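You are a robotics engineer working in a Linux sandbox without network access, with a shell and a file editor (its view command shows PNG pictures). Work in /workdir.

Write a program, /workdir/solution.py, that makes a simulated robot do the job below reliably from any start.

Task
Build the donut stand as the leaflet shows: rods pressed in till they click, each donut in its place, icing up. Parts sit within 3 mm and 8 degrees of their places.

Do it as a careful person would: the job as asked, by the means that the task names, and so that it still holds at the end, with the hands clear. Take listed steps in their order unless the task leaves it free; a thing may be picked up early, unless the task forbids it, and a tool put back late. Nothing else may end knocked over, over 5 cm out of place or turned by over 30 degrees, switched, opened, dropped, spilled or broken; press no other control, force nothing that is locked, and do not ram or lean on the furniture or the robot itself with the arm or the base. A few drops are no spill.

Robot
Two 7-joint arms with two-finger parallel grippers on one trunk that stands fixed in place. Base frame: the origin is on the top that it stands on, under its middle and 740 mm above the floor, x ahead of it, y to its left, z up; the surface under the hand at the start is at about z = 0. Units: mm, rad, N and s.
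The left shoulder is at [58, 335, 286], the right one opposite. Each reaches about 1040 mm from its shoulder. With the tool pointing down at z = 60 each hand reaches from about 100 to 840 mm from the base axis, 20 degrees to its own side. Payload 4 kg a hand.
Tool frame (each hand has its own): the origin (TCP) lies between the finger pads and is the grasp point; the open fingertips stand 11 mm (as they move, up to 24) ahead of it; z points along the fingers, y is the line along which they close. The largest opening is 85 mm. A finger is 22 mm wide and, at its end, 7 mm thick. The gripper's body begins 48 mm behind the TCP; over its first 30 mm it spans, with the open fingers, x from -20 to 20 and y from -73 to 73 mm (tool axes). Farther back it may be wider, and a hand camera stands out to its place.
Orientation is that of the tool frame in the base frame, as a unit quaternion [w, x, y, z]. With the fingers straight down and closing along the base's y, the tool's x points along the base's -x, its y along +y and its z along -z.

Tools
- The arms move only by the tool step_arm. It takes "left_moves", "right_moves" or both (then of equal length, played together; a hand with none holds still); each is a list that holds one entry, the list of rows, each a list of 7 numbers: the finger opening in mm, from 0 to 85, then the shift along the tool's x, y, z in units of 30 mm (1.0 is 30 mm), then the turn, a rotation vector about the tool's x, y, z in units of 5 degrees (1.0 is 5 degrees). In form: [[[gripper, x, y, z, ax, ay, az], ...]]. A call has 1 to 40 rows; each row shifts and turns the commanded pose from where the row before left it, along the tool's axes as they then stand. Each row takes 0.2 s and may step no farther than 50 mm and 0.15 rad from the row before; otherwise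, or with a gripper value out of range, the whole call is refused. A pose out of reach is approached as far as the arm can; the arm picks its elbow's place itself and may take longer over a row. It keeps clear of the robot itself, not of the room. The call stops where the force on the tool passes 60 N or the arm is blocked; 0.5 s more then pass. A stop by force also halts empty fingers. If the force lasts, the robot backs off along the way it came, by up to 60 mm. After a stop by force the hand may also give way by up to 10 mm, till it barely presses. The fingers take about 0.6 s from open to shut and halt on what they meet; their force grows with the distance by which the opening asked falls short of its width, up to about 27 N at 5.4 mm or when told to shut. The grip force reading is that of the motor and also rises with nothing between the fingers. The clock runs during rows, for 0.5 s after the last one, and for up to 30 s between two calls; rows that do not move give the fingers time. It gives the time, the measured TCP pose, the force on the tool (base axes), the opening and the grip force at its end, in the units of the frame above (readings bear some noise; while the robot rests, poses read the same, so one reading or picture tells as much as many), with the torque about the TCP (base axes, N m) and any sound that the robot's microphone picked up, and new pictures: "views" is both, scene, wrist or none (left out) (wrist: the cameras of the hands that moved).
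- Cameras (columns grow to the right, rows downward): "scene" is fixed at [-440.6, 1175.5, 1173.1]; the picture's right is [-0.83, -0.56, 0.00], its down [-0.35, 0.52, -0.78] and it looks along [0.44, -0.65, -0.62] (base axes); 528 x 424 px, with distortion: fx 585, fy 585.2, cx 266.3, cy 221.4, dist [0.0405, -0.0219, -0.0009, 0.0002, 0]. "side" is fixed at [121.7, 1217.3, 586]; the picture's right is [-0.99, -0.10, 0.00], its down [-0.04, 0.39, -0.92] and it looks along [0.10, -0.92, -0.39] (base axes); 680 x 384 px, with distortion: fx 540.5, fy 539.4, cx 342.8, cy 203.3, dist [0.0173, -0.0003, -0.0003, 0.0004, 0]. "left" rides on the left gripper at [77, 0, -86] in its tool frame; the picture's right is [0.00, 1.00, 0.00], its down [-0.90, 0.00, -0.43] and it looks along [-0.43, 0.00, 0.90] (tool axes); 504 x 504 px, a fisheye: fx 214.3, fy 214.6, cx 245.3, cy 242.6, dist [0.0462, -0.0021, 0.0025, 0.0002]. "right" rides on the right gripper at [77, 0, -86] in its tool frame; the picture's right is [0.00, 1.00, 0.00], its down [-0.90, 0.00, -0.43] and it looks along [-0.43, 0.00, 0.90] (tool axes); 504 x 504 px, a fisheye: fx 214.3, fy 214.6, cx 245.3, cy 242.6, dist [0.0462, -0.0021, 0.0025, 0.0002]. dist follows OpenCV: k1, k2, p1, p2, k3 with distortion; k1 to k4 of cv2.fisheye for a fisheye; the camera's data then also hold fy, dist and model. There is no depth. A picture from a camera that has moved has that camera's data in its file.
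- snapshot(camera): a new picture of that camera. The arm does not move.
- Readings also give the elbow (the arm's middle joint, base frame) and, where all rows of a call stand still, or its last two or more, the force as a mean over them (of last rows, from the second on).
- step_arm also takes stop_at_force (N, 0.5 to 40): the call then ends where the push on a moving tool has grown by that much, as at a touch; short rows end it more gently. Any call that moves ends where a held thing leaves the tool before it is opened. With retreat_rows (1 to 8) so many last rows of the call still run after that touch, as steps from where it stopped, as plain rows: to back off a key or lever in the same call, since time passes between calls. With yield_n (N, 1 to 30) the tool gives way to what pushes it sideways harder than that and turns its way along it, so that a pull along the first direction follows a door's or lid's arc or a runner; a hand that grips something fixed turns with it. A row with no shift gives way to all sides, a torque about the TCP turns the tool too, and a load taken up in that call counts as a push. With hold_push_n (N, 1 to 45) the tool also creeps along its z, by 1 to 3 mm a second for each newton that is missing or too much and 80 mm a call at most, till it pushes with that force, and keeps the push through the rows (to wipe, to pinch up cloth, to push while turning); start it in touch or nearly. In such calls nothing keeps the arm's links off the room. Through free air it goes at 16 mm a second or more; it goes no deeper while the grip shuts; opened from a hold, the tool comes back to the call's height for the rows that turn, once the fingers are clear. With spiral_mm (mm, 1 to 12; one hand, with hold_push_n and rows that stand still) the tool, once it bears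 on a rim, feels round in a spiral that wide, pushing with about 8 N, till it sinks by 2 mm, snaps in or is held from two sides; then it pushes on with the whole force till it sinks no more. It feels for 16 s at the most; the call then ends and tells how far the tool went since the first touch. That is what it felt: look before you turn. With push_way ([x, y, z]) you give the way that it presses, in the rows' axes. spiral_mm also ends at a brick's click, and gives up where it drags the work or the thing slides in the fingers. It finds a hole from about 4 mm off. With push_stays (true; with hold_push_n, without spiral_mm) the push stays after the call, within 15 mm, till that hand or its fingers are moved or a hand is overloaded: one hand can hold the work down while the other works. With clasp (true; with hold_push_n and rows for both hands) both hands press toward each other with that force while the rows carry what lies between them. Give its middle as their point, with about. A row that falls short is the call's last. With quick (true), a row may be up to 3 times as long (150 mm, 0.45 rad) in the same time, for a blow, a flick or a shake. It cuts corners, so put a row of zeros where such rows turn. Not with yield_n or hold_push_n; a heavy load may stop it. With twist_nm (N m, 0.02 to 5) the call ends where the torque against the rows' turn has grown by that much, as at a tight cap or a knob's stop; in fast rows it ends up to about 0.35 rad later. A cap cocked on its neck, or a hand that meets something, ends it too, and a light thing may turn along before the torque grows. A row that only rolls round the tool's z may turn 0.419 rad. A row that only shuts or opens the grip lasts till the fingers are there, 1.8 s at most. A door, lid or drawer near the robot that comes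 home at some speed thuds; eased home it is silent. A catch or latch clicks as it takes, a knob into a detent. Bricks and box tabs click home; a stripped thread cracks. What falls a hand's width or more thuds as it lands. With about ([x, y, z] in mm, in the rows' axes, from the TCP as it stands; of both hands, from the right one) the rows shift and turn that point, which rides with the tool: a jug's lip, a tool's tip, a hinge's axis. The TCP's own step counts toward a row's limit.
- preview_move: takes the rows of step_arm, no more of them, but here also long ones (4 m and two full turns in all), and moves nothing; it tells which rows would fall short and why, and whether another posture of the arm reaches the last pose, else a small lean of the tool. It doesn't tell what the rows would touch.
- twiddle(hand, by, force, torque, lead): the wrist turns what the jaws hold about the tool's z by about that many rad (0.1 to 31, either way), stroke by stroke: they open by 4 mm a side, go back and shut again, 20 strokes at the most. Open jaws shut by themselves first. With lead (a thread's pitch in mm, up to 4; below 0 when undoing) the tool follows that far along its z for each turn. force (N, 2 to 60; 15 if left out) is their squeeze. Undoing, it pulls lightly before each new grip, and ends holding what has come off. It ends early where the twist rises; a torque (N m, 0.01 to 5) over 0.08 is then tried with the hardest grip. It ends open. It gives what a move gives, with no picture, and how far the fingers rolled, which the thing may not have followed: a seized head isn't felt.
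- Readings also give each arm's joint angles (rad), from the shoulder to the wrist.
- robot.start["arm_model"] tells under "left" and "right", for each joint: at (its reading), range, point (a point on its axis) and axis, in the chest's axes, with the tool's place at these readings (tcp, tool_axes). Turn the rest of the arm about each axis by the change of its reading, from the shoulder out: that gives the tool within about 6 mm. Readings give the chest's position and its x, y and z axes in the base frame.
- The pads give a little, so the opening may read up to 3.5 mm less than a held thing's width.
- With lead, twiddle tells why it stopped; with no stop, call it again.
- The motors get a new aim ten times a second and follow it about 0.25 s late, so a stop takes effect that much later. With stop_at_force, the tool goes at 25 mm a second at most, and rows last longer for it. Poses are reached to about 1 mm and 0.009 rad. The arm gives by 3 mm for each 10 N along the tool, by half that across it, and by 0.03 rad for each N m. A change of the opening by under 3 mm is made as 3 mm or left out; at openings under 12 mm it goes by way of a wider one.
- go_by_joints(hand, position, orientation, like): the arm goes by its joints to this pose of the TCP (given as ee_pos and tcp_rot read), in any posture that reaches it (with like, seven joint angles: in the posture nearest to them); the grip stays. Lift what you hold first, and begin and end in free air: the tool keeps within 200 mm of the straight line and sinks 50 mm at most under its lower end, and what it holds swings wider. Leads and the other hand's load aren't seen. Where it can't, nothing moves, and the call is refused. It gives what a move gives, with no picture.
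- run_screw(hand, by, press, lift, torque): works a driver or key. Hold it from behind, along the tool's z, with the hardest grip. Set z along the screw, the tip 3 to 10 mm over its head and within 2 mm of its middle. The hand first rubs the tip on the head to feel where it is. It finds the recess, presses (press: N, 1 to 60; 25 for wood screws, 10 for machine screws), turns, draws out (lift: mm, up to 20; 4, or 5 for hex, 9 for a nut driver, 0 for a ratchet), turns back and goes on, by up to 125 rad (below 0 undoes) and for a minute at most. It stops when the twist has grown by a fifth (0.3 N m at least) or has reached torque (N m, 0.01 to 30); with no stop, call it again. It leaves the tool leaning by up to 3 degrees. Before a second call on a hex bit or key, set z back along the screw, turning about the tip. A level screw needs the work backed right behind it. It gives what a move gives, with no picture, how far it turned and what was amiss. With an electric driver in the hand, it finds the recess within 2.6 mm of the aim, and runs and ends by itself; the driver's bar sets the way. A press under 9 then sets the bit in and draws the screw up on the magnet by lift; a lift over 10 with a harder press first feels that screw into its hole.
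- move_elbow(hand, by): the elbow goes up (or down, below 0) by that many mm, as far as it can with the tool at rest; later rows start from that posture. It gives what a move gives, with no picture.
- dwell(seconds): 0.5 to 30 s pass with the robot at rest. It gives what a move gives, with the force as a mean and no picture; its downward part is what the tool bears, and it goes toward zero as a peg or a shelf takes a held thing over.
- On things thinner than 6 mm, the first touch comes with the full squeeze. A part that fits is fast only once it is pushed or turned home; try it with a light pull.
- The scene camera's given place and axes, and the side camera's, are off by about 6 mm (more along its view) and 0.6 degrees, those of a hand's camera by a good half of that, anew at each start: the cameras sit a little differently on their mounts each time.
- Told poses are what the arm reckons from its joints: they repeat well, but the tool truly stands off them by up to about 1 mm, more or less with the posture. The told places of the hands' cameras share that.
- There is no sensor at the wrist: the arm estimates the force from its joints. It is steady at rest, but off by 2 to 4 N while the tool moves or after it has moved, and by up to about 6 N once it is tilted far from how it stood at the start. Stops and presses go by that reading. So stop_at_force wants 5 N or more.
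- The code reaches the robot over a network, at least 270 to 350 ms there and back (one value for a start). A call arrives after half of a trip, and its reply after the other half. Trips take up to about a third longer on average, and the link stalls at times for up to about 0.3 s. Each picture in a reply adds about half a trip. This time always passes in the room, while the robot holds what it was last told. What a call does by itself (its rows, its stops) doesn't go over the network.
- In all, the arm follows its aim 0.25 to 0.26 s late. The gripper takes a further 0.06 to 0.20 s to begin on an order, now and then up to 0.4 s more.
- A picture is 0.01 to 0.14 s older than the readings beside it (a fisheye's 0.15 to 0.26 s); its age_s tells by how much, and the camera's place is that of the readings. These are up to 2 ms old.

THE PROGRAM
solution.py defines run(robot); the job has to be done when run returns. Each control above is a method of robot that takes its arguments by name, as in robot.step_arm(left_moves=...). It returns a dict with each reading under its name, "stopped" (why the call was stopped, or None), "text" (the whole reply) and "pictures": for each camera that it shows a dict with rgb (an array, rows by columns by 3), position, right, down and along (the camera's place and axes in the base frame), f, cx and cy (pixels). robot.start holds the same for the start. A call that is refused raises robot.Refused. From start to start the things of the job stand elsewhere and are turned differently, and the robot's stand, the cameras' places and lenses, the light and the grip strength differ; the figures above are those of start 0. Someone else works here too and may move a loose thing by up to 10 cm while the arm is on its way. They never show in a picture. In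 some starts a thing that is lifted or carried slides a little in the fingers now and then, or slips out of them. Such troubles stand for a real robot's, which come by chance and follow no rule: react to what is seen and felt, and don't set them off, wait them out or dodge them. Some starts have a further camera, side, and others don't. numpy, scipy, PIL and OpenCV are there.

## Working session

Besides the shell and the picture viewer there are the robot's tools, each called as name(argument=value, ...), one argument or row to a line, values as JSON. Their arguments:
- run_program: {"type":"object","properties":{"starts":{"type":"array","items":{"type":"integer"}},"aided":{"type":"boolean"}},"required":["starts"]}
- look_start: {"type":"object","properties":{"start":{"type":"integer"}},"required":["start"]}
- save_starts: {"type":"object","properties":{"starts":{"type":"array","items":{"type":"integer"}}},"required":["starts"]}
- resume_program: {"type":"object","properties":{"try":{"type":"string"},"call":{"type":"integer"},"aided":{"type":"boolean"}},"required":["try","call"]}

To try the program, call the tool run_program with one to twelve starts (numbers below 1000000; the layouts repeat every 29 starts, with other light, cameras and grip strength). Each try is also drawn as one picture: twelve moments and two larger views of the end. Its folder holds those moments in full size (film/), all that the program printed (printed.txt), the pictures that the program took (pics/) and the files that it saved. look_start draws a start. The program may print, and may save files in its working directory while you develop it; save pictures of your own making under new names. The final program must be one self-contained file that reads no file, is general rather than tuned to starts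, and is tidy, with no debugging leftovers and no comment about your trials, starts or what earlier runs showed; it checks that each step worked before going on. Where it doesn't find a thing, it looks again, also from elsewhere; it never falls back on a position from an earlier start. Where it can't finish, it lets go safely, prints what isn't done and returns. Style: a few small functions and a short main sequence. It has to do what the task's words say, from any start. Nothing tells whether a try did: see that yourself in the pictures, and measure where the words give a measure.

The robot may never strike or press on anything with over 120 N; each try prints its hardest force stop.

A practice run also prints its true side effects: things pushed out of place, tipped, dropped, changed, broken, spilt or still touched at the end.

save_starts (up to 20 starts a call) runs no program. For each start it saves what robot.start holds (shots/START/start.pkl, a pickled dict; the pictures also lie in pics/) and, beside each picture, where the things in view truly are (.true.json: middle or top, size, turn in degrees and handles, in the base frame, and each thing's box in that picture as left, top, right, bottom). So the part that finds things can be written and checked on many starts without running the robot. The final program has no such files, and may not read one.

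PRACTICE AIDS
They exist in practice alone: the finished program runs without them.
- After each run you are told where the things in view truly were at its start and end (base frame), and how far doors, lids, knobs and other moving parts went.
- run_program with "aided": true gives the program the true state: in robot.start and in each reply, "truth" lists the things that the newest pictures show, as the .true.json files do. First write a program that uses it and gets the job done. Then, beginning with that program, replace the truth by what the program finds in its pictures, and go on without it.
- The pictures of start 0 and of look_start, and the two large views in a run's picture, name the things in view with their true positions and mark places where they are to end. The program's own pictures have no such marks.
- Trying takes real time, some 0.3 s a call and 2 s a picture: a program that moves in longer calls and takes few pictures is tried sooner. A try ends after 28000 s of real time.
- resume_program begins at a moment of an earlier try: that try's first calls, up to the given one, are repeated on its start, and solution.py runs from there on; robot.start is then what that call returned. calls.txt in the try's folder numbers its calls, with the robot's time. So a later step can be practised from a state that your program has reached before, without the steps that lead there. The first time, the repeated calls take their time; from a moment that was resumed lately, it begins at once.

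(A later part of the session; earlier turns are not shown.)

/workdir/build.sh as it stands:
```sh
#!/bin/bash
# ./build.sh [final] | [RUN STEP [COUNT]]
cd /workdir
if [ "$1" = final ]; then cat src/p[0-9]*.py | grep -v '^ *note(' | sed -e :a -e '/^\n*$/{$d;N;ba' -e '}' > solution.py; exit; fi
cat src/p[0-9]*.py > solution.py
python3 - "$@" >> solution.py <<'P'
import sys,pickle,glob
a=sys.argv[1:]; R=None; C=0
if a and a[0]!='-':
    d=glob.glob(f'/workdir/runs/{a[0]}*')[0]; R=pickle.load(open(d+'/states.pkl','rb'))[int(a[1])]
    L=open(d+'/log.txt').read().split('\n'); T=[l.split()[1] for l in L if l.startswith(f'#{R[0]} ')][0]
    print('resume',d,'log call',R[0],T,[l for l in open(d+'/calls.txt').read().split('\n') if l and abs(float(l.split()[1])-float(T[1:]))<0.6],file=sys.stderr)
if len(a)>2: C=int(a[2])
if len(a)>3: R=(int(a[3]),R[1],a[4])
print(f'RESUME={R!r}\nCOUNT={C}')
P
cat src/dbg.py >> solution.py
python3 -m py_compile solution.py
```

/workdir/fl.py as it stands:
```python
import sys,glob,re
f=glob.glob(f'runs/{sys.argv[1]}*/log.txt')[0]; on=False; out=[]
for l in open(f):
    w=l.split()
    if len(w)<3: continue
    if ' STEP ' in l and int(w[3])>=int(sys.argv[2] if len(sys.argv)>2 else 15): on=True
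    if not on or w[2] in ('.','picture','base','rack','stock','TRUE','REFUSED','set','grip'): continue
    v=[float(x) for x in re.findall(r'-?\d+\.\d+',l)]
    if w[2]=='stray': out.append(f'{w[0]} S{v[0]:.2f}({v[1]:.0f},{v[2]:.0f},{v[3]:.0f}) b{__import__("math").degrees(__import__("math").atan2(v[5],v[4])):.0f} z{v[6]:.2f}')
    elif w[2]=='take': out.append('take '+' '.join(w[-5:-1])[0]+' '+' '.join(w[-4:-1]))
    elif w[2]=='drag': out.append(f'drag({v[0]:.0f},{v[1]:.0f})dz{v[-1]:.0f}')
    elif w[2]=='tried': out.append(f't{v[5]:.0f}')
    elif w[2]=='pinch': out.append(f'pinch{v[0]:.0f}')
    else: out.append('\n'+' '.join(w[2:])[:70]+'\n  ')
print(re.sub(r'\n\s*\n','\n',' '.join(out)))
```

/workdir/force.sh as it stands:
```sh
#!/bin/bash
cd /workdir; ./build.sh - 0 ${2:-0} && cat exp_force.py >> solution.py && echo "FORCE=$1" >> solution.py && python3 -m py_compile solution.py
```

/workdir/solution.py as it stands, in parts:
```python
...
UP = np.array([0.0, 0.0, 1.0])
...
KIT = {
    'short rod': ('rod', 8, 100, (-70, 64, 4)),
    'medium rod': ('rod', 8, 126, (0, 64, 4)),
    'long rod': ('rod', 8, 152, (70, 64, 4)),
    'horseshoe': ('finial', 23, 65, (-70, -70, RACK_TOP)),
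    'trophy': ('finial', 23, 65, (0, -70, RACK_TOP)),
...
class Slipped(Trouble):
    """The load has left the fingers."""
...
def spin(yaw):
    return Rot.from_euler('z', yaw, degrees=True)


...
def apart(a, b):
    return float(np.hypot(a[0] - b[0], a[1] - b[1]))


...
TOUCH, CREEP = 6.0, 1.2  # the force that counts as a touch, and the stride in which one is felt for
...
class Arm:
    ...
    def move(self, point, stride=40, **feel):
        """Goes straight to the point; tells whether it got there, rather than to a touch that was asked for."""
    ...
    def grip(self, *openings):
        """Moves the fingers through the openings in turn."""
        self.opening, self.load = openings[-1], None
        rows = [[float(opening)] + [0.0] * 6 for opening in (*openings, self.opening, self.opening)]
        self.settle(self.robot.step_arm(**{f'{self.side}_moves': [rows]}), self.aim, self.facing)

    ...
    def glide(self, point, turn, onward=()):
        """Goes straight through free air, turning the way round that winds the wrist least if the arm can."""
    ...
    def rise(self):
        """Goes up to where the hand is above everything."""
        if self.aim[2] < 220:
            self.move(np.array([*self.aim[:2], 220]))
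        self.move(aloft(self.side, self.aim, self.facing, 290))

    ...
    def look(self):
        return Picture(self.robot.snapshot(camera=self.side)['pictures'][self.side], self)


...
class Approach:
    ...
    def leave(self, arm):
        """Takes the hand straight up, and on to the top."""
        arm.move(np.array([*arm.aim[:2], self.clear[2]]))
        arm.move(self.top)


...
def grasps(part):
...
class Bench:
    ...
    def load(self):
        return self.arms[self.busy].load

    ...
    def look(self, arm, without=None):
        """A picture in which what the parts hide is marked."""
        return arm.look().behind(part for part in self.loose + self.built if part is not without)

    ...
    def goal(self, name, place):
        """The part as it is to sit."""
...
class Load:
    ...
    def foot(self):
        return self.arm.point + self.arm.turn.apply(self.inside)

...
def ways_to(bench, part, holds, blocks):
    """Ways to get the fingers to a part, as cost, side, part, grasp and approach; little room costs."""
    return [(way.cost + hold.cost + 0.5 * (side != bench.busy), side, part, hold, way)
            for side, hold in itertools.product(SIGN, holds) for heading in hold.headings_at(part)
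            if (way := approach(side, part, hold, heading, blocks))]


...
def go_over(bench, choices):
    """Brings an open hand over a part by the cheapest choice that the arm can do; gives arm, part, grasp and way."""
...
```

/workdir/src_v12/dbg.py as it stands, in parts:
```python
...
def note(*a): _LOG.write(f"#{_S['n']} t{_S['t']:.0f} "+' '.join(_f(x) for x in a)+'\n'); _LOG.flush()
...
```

```bash
cd /workdir && cp exp_force.py exp_force_old.py && cat > exp_force.py <<'EOF'

_build=build_in; _DROPS=collections.Counter(); _SINCE={}
def _wanted(b,name):
    if 'finial' in FORCE and name==('rose','horseshoe','trophy')[int(abs(b.tray[0][0]+b.tray[0][1])*10)%3]: return FORCE['finial']
    if 'rod' in FORCE and name==('short rod','medium rod','long rod')[int(abs(b.tray[0][0]+b.tray[0][1])*10)%3]: return FORCE['rod']
    return FORCE.get(name,0) if name not in ('finial','rod') else 0
def build_in(b,place):
    part=b.load.part; arm=b.load.arm; goal=b.goal(part.name,place)
    if _DROPS[part.name]<_wanted(b,part.name):
        _DROPS[part.name]+=1; _SINCE[part.name]=b.setbacks[part.name]; rng=np.random.default_rng(int(abs(b.base[0]*1000))+sum(_DROPS.values()))
        s=rng.uniform(0.0,0.9); spot=np.array([*(arm.aim[:2]*(1-s)+s*goal.foot[:2]+rng.uniform(-40,40,2)*s),arm.aim[2]+5])
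        arm.glide(spot,spin(rng.uniform(-70,70)*s)*arm.facing*Rot.from_euler('xy',rng.normal(0,5,2),degrees=True))
        arm.grip(min(85,arm.width+8)); note('FORCED',arm.point)
        raise Slipped('forced drop')
    return _build(b,place)
_ms=measure_stray
def measure_stray(b,name,spot):
    r=_ms(b,name,spot)
    if KIT[name][0]=='finial': note('TRUE',str([(t['centre'],t['yaw'],t['tilt']) for t in _S['truth'] or [] if name in t['name']]))
    return r
def _play(b):
    part=b.built[-1]
    blocks=[k for k in b.blocks(part) if apart(k,part.foot)>5 or k[6]>part.foot[2]+1]
    arm,_,g,way=go_over(b,ways_to(b,part,grasps(part),blocks))
    arm.move(way.low+2*UP,10,stop_at_force=7); mid=arm.aim
    for s in (1,-1,1,-1):
        arm.move(mid+s*13*arm.facing.apply([0,1,0]),CREEP,stop_at_force=5); d=(arm.point-mid)@arm.facing.apply([0,1,0]); f=np.linalg.norm(arm.force)
        arm.move(mid); arm.look()
        note('PLAY',d,f,part.foot,str([t['centre'][:2] for t in _S['truth'] if 'chocolate' in t['name'] and apart(t['centre'],part.foot)<10]))
    way.leave(arm)
_ds=do_step
class _GiveUp(Exception): pass
def do_step(b,name,place):
    if _S.get('over'): return
    try: _ds(b,name,place)
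    except (Trouble,_GiveUp) as t: print('GAVE UP',name); note('GAVE UP',name); _S['over']=1
    if FORCE.get('play') and (name,place)==('chocolate','right'):
        try: _play(b)
        except Trouble as t: note('PLAY failed',t); b.arms[b.busy].rise()
_mg=make_good
def make_good(b,name,place):
    if b.setbacks[name]>_SINCE.get(name,0)+4: raise _GiveUp()
    return _mg(b,name,place)
EOF
./force.sh "{'finial':1,'sign':2,'play':1}" && tail -3 solution.py
```

```text
    if b.setbacks[name]>_SINCE.get(name,0)+4: raise _GiveUp()
    return _mg(b,name,place)
FORCE={'finial':1,'sign':2,'play':1}
```

run_program(
  starts=[137,138,139,140,141,142,143,144],
  aided=true,
)

```text
start 137: the program ran to its end; ended at 2479 s after 1234 calls; force stops 1, the hardest at 80 N; side effects: none; picture: runs/057_start137/film.png
truly, at the start (base frame, mm): marble base middle [290.0, 43.0, 12.0], turned -89.0 degrees; oak disc middle [327.0, -200.0, 26.0], turned -109.0 degrees; strawberry ring donut middle [292.0, 425.0, 18.0], turned -131.0 degrees; vanilla ring donut middle [371.0, 421.0, 18.0], turned -84.0 degrees; chocolate ring donut middle [213.0, 428.0, 18.0], turned -37.0 degrees; horseshoe finial middle [259.0, -182.0, 52.0], turned -109.0 degrees; oak disc middle [303.0, -271.0, 26.0], turned -109.0 degrees; chocolate ring donut middle [210.0, 349.0, 18.0], turned 151.0 degrees; strawberry ring donut middle [289.0, 346.0, 18.0], turned -162.0 degrees; vanilla ring donut middle [368.0, 342.0, 18.0], turned -115.0 degrees; strawberry ring donut middle [286.0, 267.0, 18.0], turned -68.0 degrees; trophy finial middle [237.0, -248.0, 51.0], turned -109.0 degrees; oak disc middle [279.0, -342.0, 26.0], turned -109.0 degrees; vanilla ring donut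 middle [364.0, 263.0, 18.0], turned 120.0 degrees; chocolate ring donut middle [207.0, 270.0, 18.0], turned 167.0 degrees; rose finial middle [214.0, -315.0, 51.0], turned -109.0 degrees
truly, at the end (base frame, mm): marble base middle [291.0, 43.0, 12.0], turned -88.0 degrees; oak disc middle [310.0, -52.0, 30.0], turned -117.0 degrees; strawberry ring donut middle [307.0, 44.0, 126.0], turned 100.0 degrees; vanilla ring donut middle [307.0, 43.0, 100.0], turned -151.0 degrees; chocolate ring donut middle [303.0, 138.0, 100.0], turned -5.0 degrees; horseshoe finial middle [304.0, 138.0, 153.0], turned -89.0 degrees; oak disc middle [307.0, 43.0, 29.0], turned -173.0 degrees; chocolate ring donut middle [309.0, -49.0, 74.0], turned 48.0 degrees; strawberry ring donut middle [306.0, 42.0, 74.0], turned -170.0 degrees; vanilla ring donut middle [305.0, 139.0, 74.0], turned 116.0 degrees; strawberry ring donut middle [303.0, 139.0, 48.0], turned 141.0 degrees; trophy finial middle [306.0, 43.0, 178.0], turned -89.0 degrees; oak disc middle [304.0, 139.0, 30.0], turned 28.0 degrees; vanilla ring donut middle [308.0, -52.0, 48.0], turned 172.0 degrees; chocolate ring donut middle [308.0, 44.0, 48.0], turned -4.0 degrees; rose finial middle [310.0, -52.0, 126.0], turned -89.0 degrees
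The horseshoe (left): forced drop.
The sign (slot): forced drop.
The sign (slot): the fingers missed it.
The sign (slot): forced drop.
The donut stand is built.

start 138: the program ran to its end; ended at 2249 s after 1032 calls; force stops 0; side effects: none; picture: runs/057_start138/film.png
truly, at the start (base frame, mm): marble base middle [245.0, 35.0, 12.0], turned -20.0 degrees; oak disc middle [311.0, -171.0, 26.0], turned -107.0 degrees; strawberry ring donut middle [290.0, 404.0, 18.0], turned -134.0 degrees; vanilla ring donut middle [369.0, 397.0, 18.0], turned -87.0 degrees; chocolate ring donut middle [212.0, 410.0, 18.0], turned -40.0 degrees; horseshoe finial middle [242.0, -155.0, 52.0], turned -107.0 degrees; oak disc middle [289.0, -242.0, 26.0], turned -107.0 degrees; chocolate ring donut middle [205.0, 332.0, 18.0], turned 148.0 degrees; strawberry ring donut middle [284.0, 325.0, 18.0], turned -165.0 degrees; vanilla ring donut middle [362.0, 318.0, 18.0], turned -118.0 degrees; strawberry ring donut middle [277.0, 246.0, 18.0], turned -71.0 degrees; trophy finial middle [222.0, -222.0, 51.0], turned -107.0 degrees; oak disc middle [266.0, -314.0, 26.0], turned -107.0 degrees; vanilla ring donut middle [356.0, 240.0, 18.0], turned 117.0 degrees; chocolate ring donut middle [198.0, 253.0, 18.0], turned 164.0 degrees; rose finial middle [201.0, -289.0, 51.0], turned -107.0 degrees
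truly, at the end (base frame, mm): marble base middle [245.0, 35.0, 12.0], turned -20.0 degrees; oak disc middle [340.0, 18.0, 30.0], turned -107.0 degrees; strawberry ring donut middle [252.0, 49.0, 126.0], turned -55.0 degrees; vanilla ring donut middle [250.0, 49.0, 100.0], turned -45.0 degrees; chocolate ring donut middle [160.0, 84.0, 100.0], turned -135.0 degrees; horseshoe finial middle [325.0, -203.0, 52.0], turned -50.0 degrees; oak disc middle [251.0, 50.0, 29.0], turned 176.0 degrees; chocolate ring donut middle [341.0, 16.0, 74.0], turned -124.0 degrees; strawberry ring donut middle [250.0, 51.0, 74.0], turned 175.0 degrees; vanilla ring donut middle [159.0, 84.0, 74.0], turned 66.0 degrees; strawberry ring donut middle [160.0, 81.0, 48.0], turned -10.0 degrees; trophy finial middle [371.0, -256.0, 51.0], turned 34.0 degrees; oak disc middle [161.0, 83.0, 30.0], turned -6.0 degrees; vanilla ring donut middle [340.0, 19.0, 48.0], turned 177.0 degrees; chocolate ring donut middle [252.0, 51.0, 48.0], turned -19.0 degrees; rose finial middle [409.0, -288.0, 28.0], turned 163.0 degrees
The rose (right): forced drop.
The rose (right): it is not to be seen, or no hand has room at it.
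The rose (right): it does not come free.
The rose (right): the fingers missed it.
The rose (right): the fingers missed it.
GAVE UP rose
The donut stand is built.

start 139: the program ran to its end; ended at 2637 s after 1334 calls; force stops 0; side effects: none; picture: runs/057_start139/film.png
truly, at the start (base frame, mm): marble base middle [217.0, 80.0, 12.0], turned 36.0 degrees; oak disc middle [351.0, -174.0, 26.0], turned -103.0 degrees; strawberry ring donut middle [291.0, 455.0, 18.0], turned -136.0 degrees; vanilla ring donut middle [369.0, 445.0, 18.0], turned -89.0 degrees; chocolate ring donut middle [212.0, 464.0, 18.0], turned -42.0 degrees; horseshoe finial middle [282.0, -163.0, 52.0], turned -103.0 degrees; oak disc middle [335.0, -247.0, 26.0], turned -103.0 degrees; chocolate ring donut middle [202.0, 386.0, 18.0], turned 146.0 degrees; strawberry ring donut middle [281.0, 376.0, 18.0], turned -167.0 degrees; vanilla ring donut middle [359.0, 366.0, 18.0], turned -120.0 degrees; strawberry ring donut middle [271.0, 298.0, 18.0], turned -73.0 degrees; trophy finial middle [266.0, -231.0, 51.0], turned -103.0 degrees; oak disc middle [318.0, -320.0, 26.0], turned -103.0 degrees; vanilla ring donut middle [349.0, 288.0, 18.0], turned 115.0 degrees; chocolate ring donut middle [193.0, 308.0, 18.0], turned 162.0 degrees; rose finial middle [251.0, -300.0, 51.0], turned -103.0 degrees
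truly, at the end (base frame, mm): marble base middle [217.0, 80.0, 12.0], turned 36.0 degrees; oak disc middle [285.0, 148.0, 30.0], turned -108.0 degrees; strawberry ring donut middle [207.0, 93.0, 126.0], turned 139.0 degrees; vanilla ring donut middle [208.0, 92.0, 100.0], turned -35.0 degrees; chocolate ring donut middle [131.0, 37.0, 100.0], turned -65.0 degrees; horseshoe finial middle [130.0, 37.0, 153.0], turned 36.0 degrees; oak disc middle [208.0, 93.0, 29.0], turned 12.0 degrees; chocolate ring donut middle [286.0, 146.0, 74.0], turned 81.0 degrees; strawberry ring donut middle [208.0, 93.0, 74.0], turned -132.0 degrees; vanilla ring donut middle [130.0, 37.0, 74.0], turned -108.0 degrees; strawberry ring donut middle [130.0, 39.0, 48.0], turned -39.0 degrees; trophy finial middle [208.0, 93.0, 178.0], turned 35.0 degrees; oak disc middle [131.0, 38.0, 30.0], turned -147.0 degrees; vanilla ring donut middle [284.0, 148.0, 48.0], turned -150.0 degrees; chocolate ring donut middle [207.0, 92.0, 48.0], turned -144.0 degrees; rose finial middle [285.0, 149.0, 126.0], turned 36.0 degrees
The vanilla (left): it slipped out of the fingers.
The vanilla (middle): it slipped out of the fingers.
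The trophy (middle): forced drop.
The sign (slot): forced drop.
The sign (slot): the fingers missed it.
The sign (slot): forced drop.
The donut stand is built.

start 140: the program ran to its end; ended at 1249 s after 606 calls; force stops 0; side effects: none; picture: runs/057_start140/film.png
truly, at the start (base frame, mm): marble base middle [224.0, 41.0, 12.0], turned -139.0 degrees; oak disc middle [311.0, -166.0, 26.0], turned -90.0 degrees; strawberry ring donut middle [296.0, 408.0, 18.0], turned -128.0 degrees; vanilla ring donut middle [375.0, 409.0, 18.0], turned -81.0 degrees; chocolate ring donut middle [217.0, 407.0, 18.0], turned -34.0 degrees; horseshoe finial middle [241.0, -172.0, 52.0], turned -90.0 degrees; oak disc middle [312.0, -241.0, 26.0], turned -90.0 degrees; chocolate ring donut middle [218.0, 328.0, 18.0], turned 154.0 degrees; strawberry ring donut middle [297.0, 329.0, 18.0], turned -159.0 degrees; vanilla ring donut middle [376.0, 330.0, 18.0], turned -112.0 degrees; strawberry ring donut middle [298.0, 250.0, 18.0], turned -65.0 degrees; trophy finial middle [242.0, -242.0, 51.0], turned -90.0 degrees; oak disc middle [312.0, -316.0, 26.0], turned -90.0 degrees; vanilla ring donut middle [377.0, 251.0, 18.0], turned 123.0 degrees; chocolate ring donut middle [219.0, 249.0, 18.0], turned 170.0 degrees; rose finial middle [242.0, -312.0, 51.0], turned -90.0 degrees
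truly, at the end (base frame, mm): marble base middle [224.0, 41.0, 12.0], turned -139.0 degrees; oak disc middle [235.0, 29.0, 30.0], turned -3.0 degrees; strawberry ring donut middle [296.0, 408.0, 18.0], turned -128.0 degrees; vanilla ring donut middle [163.0, -36.0, 48.0], turned -21.0 degrees; chocolate ring donut middle [217.0, 407.0, 18.0], turned -34.0 degrees; horseshoe finial middle [241.0, -172.0, 52.0], turned -90.0 degrees; oak disc middle [164.0, -34.0, 30.0], turned -69.0 degrees; chocolate ring donut middle [218.0, 328.0, 18.0], turned 154.0 degrees; strawberry ring donut middle [289.0, 326.0, 18.0], turned -160.0 degrees; vanilla ring donut middle [306.0, 92.0, 74.0], turned 162.0 degrees; strawberry ring donut middle [309.0, 91.0, 48.0], turned -45.0 degrees; trophy finial middle [242.0, -242.0, 51.0], turned -90.0 degrees; oak disc middle [307.0, 91.0, 30.0], turned 177.0 degrees; vanilla ring donut middle [325.0, 345.0, 28.0], turned 127.0 degrees; chocolate ring donut middle [236.0, 30.0, 48.0], turned -127.0 degrees; rose finial middle [242.0, -312.0, 51.0], turned -90.0 degrees
The vanilla (right): it slipped out of the fingers.
The vanilla (right): it slipped out of the fingers.
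The strawberry (middle): the fingers met something.
The strawberry (middle): it is not to be seen, or no hand has room at it.
The strawberry (middle): it is not to be seen, or no hand has room at it.
The strawberry (middle): it is not to be seen, or no hand has room at it.
The strawberry (middle): it is not to be seen, or no hand has room at it.
GAVE UP strawberry
The donut stand is built.

start 141: the program ran to its end; ended at 2311 s after 1099 calls; force stops 0; side effects: none; picture: runs/057_start141/film.png
truly, at the start (base frame, mm): marble base middle [350.0, 35.0, 12.0], turned 104.0 degrees; oak disc middle [293.0, -193.0, 26.0], turned -89.0 degrees; strawberry ring donut middle [304.0, 415.0, 18.0], turned -129.0 degrees; vanilla ring donut middle [383.0, 415.0, 18.0], turned -82.0 degrees; chocolate ring donut middle [225.0, 416.0, 18.0], turned -35.0 degrees; horseshoe finial middle [223.0, -199.0, 52.0], turned -89.0 degrees; oak disc middle [294.0, -268.0, 26.0], turned -89.0 degrees; chocolate ring donut middle [224.0, 337.0, 18.0], turned 153.0 degrees; strawberry ring donut middle [303.0, 336.0, 18.0], turned -160.0 degrees; vanilla ring donut middle [382.0, 336.0, 18.0], turned -113.0 degrees; strawberry ring donut middle [303.0, 257.0, 18.0], turned -66.0 degrees; trophy finial middle [224.0, -269.0, 51.0], turned -89.0 degrees; oak disc middle [295.0, -343.0, 26.0], turned -89.0 degrees; vanilla ring donut middle [381.0, 257.0, 18.0], turned 122.0 degrees; chocolate ring donut middle [224.0, 258.0, 18.0], turned 169.0 degrees; rose finial middle [225.0, -339.0, 51.0], turned -89.0 degrees
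truly, at the end (base frame, mm): marble base middle [350.0, 35.0, 12.0], turned 104.0 degrees; oak disc middle [334.0, 31.0, 29.0], turned -1.0 degrees; strawberry ring donut middle [334.0, 33.0, 126.0], turned 68.0 degrees; vanilla ring donut middle [334.0, 31.0, 100.0], turned -174.0 degrees; chocolate ring donut middle [357.0, -60.0, 100.0], turned -173.0 degrees; horseshoe finial middle [357.0, -61.0, 153.0], turned 104.0 degrees; oak disc middle [312.0, 124.0, 30.0], turned 92.0 degrees; chocolate ring donut middle [314.0, 126.0, 74.0], turned -9.0 degrees; strawberry ring donut middle [334.0, 33.0, 74.0], turned 43.0 degrees; vanilla ring donut middle [356.0, -62.0, 74.0], turned -72.0 degrees; strawberry ring donut middle [356.0, -62.0, 48.0], turned -84.0 degrees; trophy finial middle [335.0, 31.0, 178.0], turned 103.0 degrees; oak disc middle [356.0, -61.0, 30.0], turned -164.0 degrees; vanilla ring donut middle [312.0, 125.0, 48.0], turned 24.0 degrees; chocolate ring donut middle [334.0, 31.0, 48.0], turned -126.0 degrees; rose finial middle [312.0, 124.0, 126.0], turned 103.0 degrees
The vanilla (middle): it slipped out of the fingers.
The rose (right): forced drop.
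The sign (slot): forced drop.
The sign (slot): the fingers missed it.
The sign (slot): it is not to be seen, or no hand has room at it.
The sign (slot): it is not to be seen, or no hand has room at it.
The sign (slot): the fingers missed it.
GAVE UP sign
The donut stand is built.

start 142: the program ran to its end; ended at 1486 s after 737 calls; force stops 0; side effects: none; picture: runs/057_start142/film.png
truly, at the start (base frame, mm): marble base middle [252.0, 57.0, 12.0], turned 152.0 degrees; oak disc middle [356.0, -210.0, 26.0], turned -104.0 degrees; strawberry ring donut middle [320.0, 414.0, 18.0], turned -129.0 degrees; vanilla ring donut middle [399.0, 414.0, 18.0], turned -82.0 degrees; chocolate ring donut middle [241.0, 414.0, 18.0], turned -35.0 degrees; horseshoe finial middle [287.0, -198.0, 52.0], turned -104.0 degrees; oak disc middle [338.0, -283.0, 26.0], turned -104.0 degrees; chocolate ring donut middle [241.0, 335.0, 18.0], turned 153.0 degrees; strawberry ring donut middle [320.0, 335.0, 18.0], turned -160.0 degrees; vanilla ring donut middle [399.0, 335.0, 18.0], turned -113.0 degrees; strawberry ring donut middle [320.0, 256.0, 18.0], turned -66.0 degrees; trophy finial middle [270.0, -265.0, 51.0], turned -104.0 degrees; oak disc middle [319.0, -355.0, 26.0], turned -104.0 degrees; vanilla ring donut middle [399.0, 256.0, 18.0], turned 122.0 degrees; chocolate ring donut middle [241.0, 256.0, 18.0], turned 169.0 degrees; rose finial middle [252.0, -334.0, 51.0], turned -104.0 degrees
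truly, at the end (base frame, mm): marble base middle [252.0, 57.0, 12.0], turned 152.0 degrees; oak disc middle [160.0, 88.0, 30.0], turned 80.0 degrees; strawberry ring donut middle [243.0, 44.0, 126.0], turned -119.0 degrees; vanilla ring donut middle [245.0, 45.0, 100.0], turned -112.0 degrees; chocolate ring donut middle [328.0, -2.0, 100.0], turned -24.0 degrees; horseshoe finial middle [287.0, -198.0, 52.0], turned -104.0 degrees; oak disc middle [244.0, 43.0, 29.0], turned -152.0 degrees; chocolate ring donut middle [161.0, 90.0, 74.0], turned -136.0 degrees; strawberry ring donut middle [244.0, 44.0, 74.0], turned 13.0 degrees; vanilla ring donut middle [328.0, -2.0, 74.0], turned 18.0 degrees; strawberry ring donut middle [327.0, -1.0, 48.0], turned -75.0 degrees; trophy finial middle [270.0, -265.0, 51.0], turned -104.0 degrees; oak disc middle [329.0, -2.0, 30.0], turned -172.0 degrees; vanilla ring donut middle [161.0, 88.0, 48.0], turned -46.0 degrees; chocolate ring donut middle [243.0, 43.0, 48.0], turned 24.0 degrees; rose finial middle [198.0, 44.0, 34.0], turned -176.0 degrees
The rose (right): forced drop.
The rose (right): it is not to be seen, or no hand has room at it.
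The rose (right): it is not to be seen, or no hand has room at it.
The rose (right): it is not to be seen, or no hand has room at it.
The rose (right): it is not to be seen, or no hand has room at it.
GAVE UP rose
The donut stand is built.

start 143: the program ran to its end; ended at 1457 s after 784 calls; force stops 0; side effects: none; picture: runs/057_start143/film.png
truly, at the start (base frame, mm): marble base middle [281.0, 32.0, 12.0], turned -19.0 degrees; oak disc middle [302.0, -189.0, 26.0], turned -86.0 degrees; strawberry ring donut middle [293.0, 407.0, 18.0], turned -135.0 degrees; vanilla ring donut middle [371.0, 399.0, 18.0], turned -88.0 degrees; chocolate ring donut middle [214.0, 414.0, 18.0], turned -41.0 degrees; horseshoe finial middle [233.0, -199.0, 52.0], turned -86.0 degrees; oak disc middle [307.0, -264.0, 26.0], turned -86.0 degrees; chocolate ring donut middle [206.0, 336.0, 18.0], turned 147.0 degrees; strawberry ring donut middle [285.0, 328.0, 18.0], turned -166.0 degrees; vanilla ring donut middle [364.0, 320.0, 18.0], turned -119.0 degrees; strawberry ring donut middle [277.0, 249.0, 18.0], turned -72.0 degrees; trophy finial middle [237.0, -269.0, 51.0], turned -86.0 degrees; oak disc middle [312.0, -339.0, 26.0], turned -86.0 degrees; vanilla ring donut middle [356.0, 242.0, 18.0], turned 116.0 degrees; chocolate ring donut middle [199.0, 257.0, 18.0], turned 163.0 degrees; rose finial middle [242.0, -339.0, 51.0], turned -86.0 degrees
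truly, at the end (base frame, mm): marble base middle [281.0, 32.0, 12.0], turned -19.0 degrees; oak disc middle [286.0, 47.0, 29.0], turned 176.0 degrees; strawberry ring donut middle [287.0, 47.0, 126.0], turned -35.0 degrees; vanilla ring donut middle [287.0, 45.0, 100.0], turned -29.0 degrees; chocolate ring donut middle [195.0, 78.0, 100.0], turned -141.0 degrees; horseshoe finial middle [233.0, -199.0, 52.0], turned -86.0 degrees; oak disc middle [375.0, 16.0, 30.0], turned -130.0 degrees; chocolate ring donut middle [378.0, 14.0, 74.0], turned -83.0 degrees; strawberry ring donut middle [285.0, 47.0, 74.0], turned -167.0 degrees; vanilla ring donut middle [195.0, 81.0, 74.0], turned 101.0 degrees; strawberry ring donut middle [196.0, 80.0, 48.0], turned 109.0 degrees; trophy finial middle [238.0, -269.0, 51.0], turned -86.0 degrees; oak disc middle [196.0, 79.0, 30.0], turned 15.0 degrees; vanilla ring donut middle [377.0, 18.0, 48.0], turned 157.0 degrees; chocolate ring donut middle [286.0, 50.0, 48.0], turned -19.0 degrees; rose finial middle [223.0, -229.0, 51.0], turned -85.0 degrees
The rose (right): forced drop.
The rose (right): it is not to be seen, or no hand has room at it.
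The rose (right): the fingers missed it.
The rose (right): it is not to be seen, or no hand has room at it.
The rose (right): the fingers missed it.
GAVE UP rose
The donut stand is built.

start 144: the program ran to its end; ended at 3121 s after 1546 calls; force stops 0; side effects: none; picture: runs/057_start144/film.png
truly, at the start (base frame, mm): marble base middle [280.0, 40.0, 12.0], turned 99.0 degrees; oak disc middle [266.0, -183.0, 26.0], turned -75.0 degrees; strawberry ring donut middle [297.0, 419.0, 18.0], turned -129.0 degrees; vanilla ring donut middle [376.0, 418.0, 18.0], turned -82.0 degrees; chocolate ring donut middle [218.0, 419.0, 18.0], turned -35.0 degrees; horseshoe finial middle [199.0, -205.0, 52.0], turned -75.0 degrees; oak disc middle [284.0, -255.0, 26.0], turned -75.0 degrees; chocolate ring donut middle [218.0, 340.0, 18.0], turned 153.0 degrees; strawberry ring donut middle [297.0, 340.0, 18.0], turned -160.0 degrees; vanilla ring donut middle [376.0, 339.0, 18.0], turned -113.0 degrees; strawberry ring donut middle [297.0, 261.0, 18.0], turned -66.0 degrees; trophy finial middle [217.0, -273.0, 51.0], turned -75.0 degrees; oak disc middle [303.0, -328.0, 26.0], turned -75.0 degrees; vanilla ring donut middle [376.0, 260.0, 18.0], turned 122.0 degrees; chocolate ring donut middle [218.0, 261.0, 18.0], turned 169.0 degrees; rose finial middle [234.0, -341.0, 51.0], turned -75.0 degrees
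truly, at the end (base frame, mm): marble base middle [280.0, 40.0, 12.0], turned 98.0 degrees; oak disc middle [250.0, 132.0, 30.0], turned -96.0 degrees; strawberry ring donut middle [262.0, 38.0, 126.0], turned 130.0 degrees; vanilla ring donut middle [263.0, 37.0, 100.0], turned -9.0 degrees; chocolate ring donut middle [279.0, -58.0, 100.0], turned 162.0 degrees; horseshoe finial middle [279.0, -57.0, 153.0], turned 102.0 degrees; oak disc middle [279.0, -57.0, 30.0], turned -137.0 degrees; chocolate ring donut middle [265.0, 36.0, 48.0], turned 114.0 degrees; strawberry ring donut middle [277.0, -57.0, 48.0], turned -165.0 degrees; strawberry ring donut middle [264.0, 37.0, 74.0], turned -90.0 degrees; trophy finial middle [265.0, 37.0, 178.0], turned 99.0 degrees; oak disc middle [264.0, 38.0, 29.0], turned -110.0 degrees; vanilla ring donut middle [252.0, 131.0, 48.0], turned 78.0 degrees; chocolate ring donut middle [251.0, 129.0, 74.0], turned 163.0 degrees; rose finial middle [251.0, 132.0, 126.0], turned 99.0 degrees; name sign middle [331.0, 47.0, 28.0], turned -81.0 degrees
The long rod (middle): it slipped out of the fingers.
The long rod (middle): it did not click.
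The disc (middle): it slipped out of the fingers.
The vanilla (right): the fingers met something.
The rose (right): forced drop.
The sign (slot): forced drop.
The sign (slot): the fingers missed it.
The sign (slot): the fingers missed it.
The sign (slot): it is not to be seen, or no hand has room at it.
The sign (slot): forced drop.
The sign (slot): the fingers missed it.
The sign (slot): the fingers missed it.
The donut stand is built.
```

```bash
cd /workdir && grep -h PLAY runs/057*/log.txt | cut -d' ' -f3- | head -40; for k in 138 141 142 143 144; do echo "== $k"; python3 fl.py 057_start$k 15; done
```

```text
PLAY 11.64 4.37 [308.80 -51.40 61.00] [[309.0, -55.0]]
PLAY -10.64 1.61 [308.80 -51.40 61.00] [[307.0, -49.0]]
PLAY 11.71 3.47 [308.80 -51.40 61.00] [[308.0, -55.0]]
PLAY -11.21 2.19 [308.80 -51.40 61.00] [[307.0, -49.0]]
PLAY 12.31 3.65 [339.18 17.32 61.00] [[338.0, 20.0]]
PLAY -10.99 1.28 [339.18 17.32 61.00] [[341.0, 16.0]]
PLAY 12.34 2.43 [339.18 17.32 61.00] [[339.0, 21.0]]
PLAY -10.99 2.97 [339.18 17.32 61.00] [[341.0, 16.0]]
PLAY 10.72 1.34 [284.77 147.54 61.00] [[283.0, 151.0]]
PLAY -10.15 4.03 [284.77 147.54 61.00] [[286.0, 146.0]]
PLAY 10.92 0.73 [284.77 147.54 61.00] [[283.0, 151.0]]
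PLAY -9.90 4.90 [284.77 147.54 61.00] [[286.0, 146.0]]
PLAY 10.57 2.27 [311.56 124.17 61.00] [[311.0, 121.0]]
PLAY -10.99 3.77 [311.56 124.17 61.00] [[313.0, 126.0]]
PLAY 11.52 4.92 [311.56 124.17 61.00] [[311.0, 121.0]]
PLAY -10.82 1.75 [311.56 124.17 61.00] [[314.0, 126.0]]
PLAY 11.92 3.83 [159.93 87.79 61.00] [[159.0, 85.0]]
PLAY -10.18 1.49 [159.93 87.79 61.00] [[161.0, 90.0]]
PLAY 11.84 2.93 [159.93 87.79 61.00] [[159.0, 85.0]]
PLAY -10.66 1.92 [159.93 87.79 61.00] [[161.0, 90.0]]
PLAY 12.25 6.45 [376.43 14.85 61.00] [[373.0, 16.0]]
PLAY -10.23 2.81 [376.43 14.85 61.00] [[377.0, 14.0]]
PLAY 11.88 4.60 [376.43 14.85 61.00] [[373.0, 16.0]]
PLAY -10.29 2.19 [376.43 14.85 61.00] [[378.0, 14.0]]
PLAY 11.31 5.01 [249.19 130.74 61.00] [[250.0, 134.0]]
PLAY -11.36 1.45 [249.19 130.74 61.00] [[251.0, 129.0]]
PLAY 10.97 2.89 [249.19 130.74 61.00] [[249.0, 134.0]]
PLAY -11.49 2.69 [249.19 130.74 61.00] [[251.0, 129.0]]
== 138

STEP 15 rose right
   take l 24 23 -12 
FORCED [211.50 -264.60 254.50]
TROUBLE forced drop
   #695 S0.66(194,-209,33) b61 z-0.21 take l -20 0 90 drag(18,88)dz-3 #720 S0.85(194,-209,34) b62 z-0.30 take l -20 0 90 drag(18,88)dz-8 #744 S0.90(194,-206,35) b57 z-0.38 take l 0 0 90 drag(-9,-44)dz-9 #768 S0.69(192,-244,33) b74 z-0.33 
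TROUBLE it is not to be seen, or no hand has room at it
   #789 S0.65(193,-243,31) b72 z-0.12 take l 0 0 270 drag(-18,-88)dz-8 #813 S1.23(206,-317,32) b118 z-0.28 take l 0 0 0 drag(-44,-9)dz-8 #837 S0.71(170,-321,33) b55 z-0.16 take r -35 0 90 drag(37,-25)dz-8 #867 S1.30(206,-335,34) b88 z-0.24 take r -35 0 0 drag(37,-25)dz-8 #889 S1.19(207,-339,32) b84 z-0.16 take l 0 0 0 drag(-37,-25)dz-8 #913 S1.14(189,-346,32) b81 z-0.29 
TROUBLE it does not come free
   #934 S1.15(189,-346,33) b81 z-0.22 take r 35 0 180 drag(132,26)dz-8 #956 S1.28(308,-311,34) b134 z-0.17 take l 70 23 0 
TROUBLE the fingers missed it
   #993 S1.22(305,-313,35) b129 z-0.28 take r -20 0 0 drag(132,26)dz-7 #1015 S1.17(403,-307,33) b69 z-0.17 take r 70 23 0 
TROUBLE the fingers missed it
GAVE UP rose
  
== 141

STEP 15 rose right
   take r -34 23 12 
FORCED [283.30 31.50 253.80]
TROUBLE forced drop
   #731 S1.03(179,45,13) b149 z-0.12 take r 70 23 0 #770 S0.85(291,348,28) b-42 z-0.35 take l 70 23 0 #808 S0.61(294,328,19) b50 z-0.17 take l 45 23 0 #845 S0.49(306,335,16) b153 z1.00 take l 12 23 180 t-13 take l 0 3 0 pinch2 
STEP 16 horseshoe left
   take l 0 23 180 t-13 take l 0 3 0 pinch1 
STEP 17 trophy middle
   take l 0 23 -12 t-2 t-1 t-13 take l 0 3 0 pinch2 
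STEP 18 sign slot
   take l 20 6 0 
FORCED [351.50 1.50 328.40]
TROUBLE forced drop
   #1006 S0.89(445,-25,23) b91 z-0.06 take l 90 37 0 
TROUBLE the fingers missed it
   #1042 S0.88(443,-26,21) b91 z-0.08 
TROUBLE it is not to be seen, or no hand has room at it
   #1062 S0.88(445,-27,22) b91 z-0.03 
TROUBLE it is not to be seen, or no hand has room at it
   #1082 S0.88(445,-27,25) b92 z-0.05 take l 90 37 0 
TROUBLE the fingers missed it
GAVE UP sign
  
== 142

STEP 15 rose right
   take l 0 23 180 
FORCED [208.30 -117.20 252.30]
TROUBLE forced drop
   #675 S0.55(196,64,44) b152 z0.95 
TROUBLE it is not to be seen, or no hand has room at it
   #695 S0.55(196,63,44) b178 z0.96 
TROUBLE it is not to be seen, or no hand has room at it
   #715 S0.56(196,63,41) b176 z0.96 
TROUBLE it is not to be seen, or no hand has room at it
   #735 S0.57(194,67,37) b-135 z-0.16 
TROUBLE it is not to be seen, or no hand has room at it
GAVE UP rose
  
== 143

STEP 15 rose right
   take l 0 23 180 
FORCED [222.60 -228.00 252.60]
TROUBLE forced drop
   #688 S0.51(218,-226,19) b57 z0.17 
TROUBLE it is not to be seen, or no hand has room at it
   #709 S-0.15(437,-308,29) b99 z0.94 take l 0 23 180 
TROUBLE the fingers missed it
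   #746 S0.93(31,-642,36) b-60 z-0.16 
TROUBLE it is not to be seen, or no hand has room at it
   #767 S-0.07(189,-748,-1) b20 z0.96 take l 0 23 180 
TROUBLE the fingers missed it
GAVE UP rose
  
== 144

STEP 15 rose right
   take r 24 23 192 
FORCED [237.40 -305.70 254.80]
TROUBLE forced drop
   #864 S0.78(290,-250,34) b23 z-0.13 take l 55 23 0 #904 S0.84(282,352,21) b-50 z-0.25 take l 45 23 0 #943 S0.53(295,340,17) b54 z0.99 take l 12 23 180 t-13 take l 0 3 0 pinch2 
STEP 16 horseshoe left
   take l 0 23 180 t-13 take l 0 3 0 pinch1 
STEP 17 trophy middle
   take l 12 23 -22 t-13 take l 0 3 0 pinch2 
STEP 18 sign slot
   take r 30 72 270 
FORCED [298.70 -44.00 321.80]
TROUBLE forced drop
   #1098 S0.40(356,-48,18) b7 z0.04 take r 70 72 0 
TROUBLE the fingers missed it
   #1133 S0.41(357,-75,17) b4 z-0.06 take r 20 0 90 drag(25,37)dz-7 #1154 S0.42(362,-66,21) b7 z-0.12 take r 90 37 0 
TROUBLE the fingers missed it
   #1189 S0.40(363,-66,15) b7 z-0.04 
TROUBLE it is not to be seen, or no hand has room at it
   #1209 S0.41(364,-67,13) b6 z-0.01 take r 70 72 0 #1246 S0.61(314,-214,23) b45 z-0.11 take l 40 72 0 t-8 #1286 S0.35(165,-289,37) b-163 z-0.94 take r 30 72 270 
FORCED [289.10 -13.00 321.70]
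TROUBLE forced drop
   #1324 S0.39(370,-11,9) b11 z-0.65 take l 110 72 0 
TROUBLE the fingers missed it
   #1361 S0.45(366,13,11) b10 z-0.57 take r 0 0 0 drag(26,-132)dz-9 #1382 S0.55(429,-76,-3) b-134 z-0.11 take r 90 37 0 
TROUBLE the fingers missed it
   #1417 S0.46(427,-76,1) b-130 z0.03 take r 0 0 0 drag(9,-44)dz-9 #1438 S0.51(426,-109,1) b-119 z0.03 take l 40 72 0 t6 t-5 t-6 t-6 t-6 t-6 t-6 t-6 #1506 S0.30(167,-290,39) b-166 z-0.94 take r 30 72 270 t-17 take r 20 72 90 pinch70
```

```bash
cd /workdir && grep -n "STEP\|TROUBLE\|thud\|stock\| take \|felt" runs/057_start140/log.txt | sed -n '/STEP 8/,$p' | cut -c1-230 | head -50; python3 - <<'EOF'
from PIL import Image, ImageDraw
import glob
fs=sorted(glob.glob('/workdir/runs/057_start140/pics/*_left.png'),key=lambda f:int(f.split('/')[-1].split('_')[0]))
print([f.split('/')[-1][:-4] for f in fs[-22:]])
fs=sorted(glob.glob('/workdir/runs/057_start144/pics/*.png'),key=lambda f:int(f.split('/')[-1].split('_')[0]))
print([f.split('/')[-1][:-4] for f in fs[-22:]])
EOF
```

```text
479:#381 t721 STEP 8 vanilla right
480:#381 t721 take vanilla right -36 54 260 0.70
499:#397 t747 felt 49 50.00 0.70
505:#402 t756 felt 47.50 46.10 3.22
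510:#406 t762  . dwel r 377.6 243.7 153.3 F -1.7 1.3 -2.1 w 48.80 0.10 1.3 0.7 0.5 1.7 -1.3 0.6 1.5 e606 heard: thud
514:#409 t765 TROUBLE it slipped out of the fingers
526:#418 t791 stock [310.76 -241.15 270.57] 19
527:#418 t791 take dough right -48 54 200 0.63
547:#435 t826 felt 49 47.60 2.83
552:#439 t833  . dwel r 382.3 227.6 244.9 F -1.4 0.4 -2.3 w 50.30 0.10 1.0 0.7 -0.6 1.6 1.4 1.1 -1.9 e612 heard: thud
556:#442 t836 TROUBLE it slipped out of the fingers
568:#451 t865 stock [310.76 -241.15 270.57] 18
579:#459 t889 stock [310.76 -241.15 270.57] 18
590:#467 t916 stock [310.76 -241.15 270.57] 18
591:#467 t916 take vanilla left -36 54 300 1.04
610:#483 t947 felt 49 50.00 0.90
638:#504 t988 STEP 9 vanilla left
639:#504 t988 take vanilla right -36 54 220 0.70
659:#521 t1023 felt 49 49.60 1.27
687:#542 t1055 STEP 10 strawberry middle
688:#542 t1055 take strawberry right -36 54 320 0.70
700:#552 t1078 TROUBLE the fingers met something
712:#561 t1102 stock [310.76 -241.15 270.57] 19
713:#561 t1102 TROUBLE it is not to be seen, or no hand has room at it
725:#570 t1131 stock [310.76 -241.15 270.57] 19
726:#570 t1131 TROUBLE it is not to be seen, or no hand has room at it
738:#579 t1158 stock [310.76 -241.15 270.57] 19
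739:#579 t1158 TROUBLE it is not to be seen, or no hand has room at it
751:#588 t1184 stock [310.76 -241.15 270.57] 16
762:#596 t1210 stock [310.76 -241.15 270.57] 18
773:#604 t1239 stock [310.76 -241.15 270.57] 19
774:#604 t1239 TROUBLE it is not to be seen, or no hand has room at it
['015_left', '020_left', '022_left', '029_left', '036_left', '042_left', '463_left', '498_left', '506_left', '515_left', '521_left', '526_left', '540_left', '542_left', '550_left', '551_left', '612_left', '622_left', '631_left', '640_left', '649_left', '657_left']
['1443_right', '1445_right', '1447_right', '1467_right', '1469_right', '1472_left', '1477_right', '1479_right', '1481_right', '1483_right', '1498_right', '1500_right', '1502_right', '1504_right', '1528_left', '1567_right', '1569_right', '1571_right', '1573_right', '1580_right', '1594_right', '1603_right']
```

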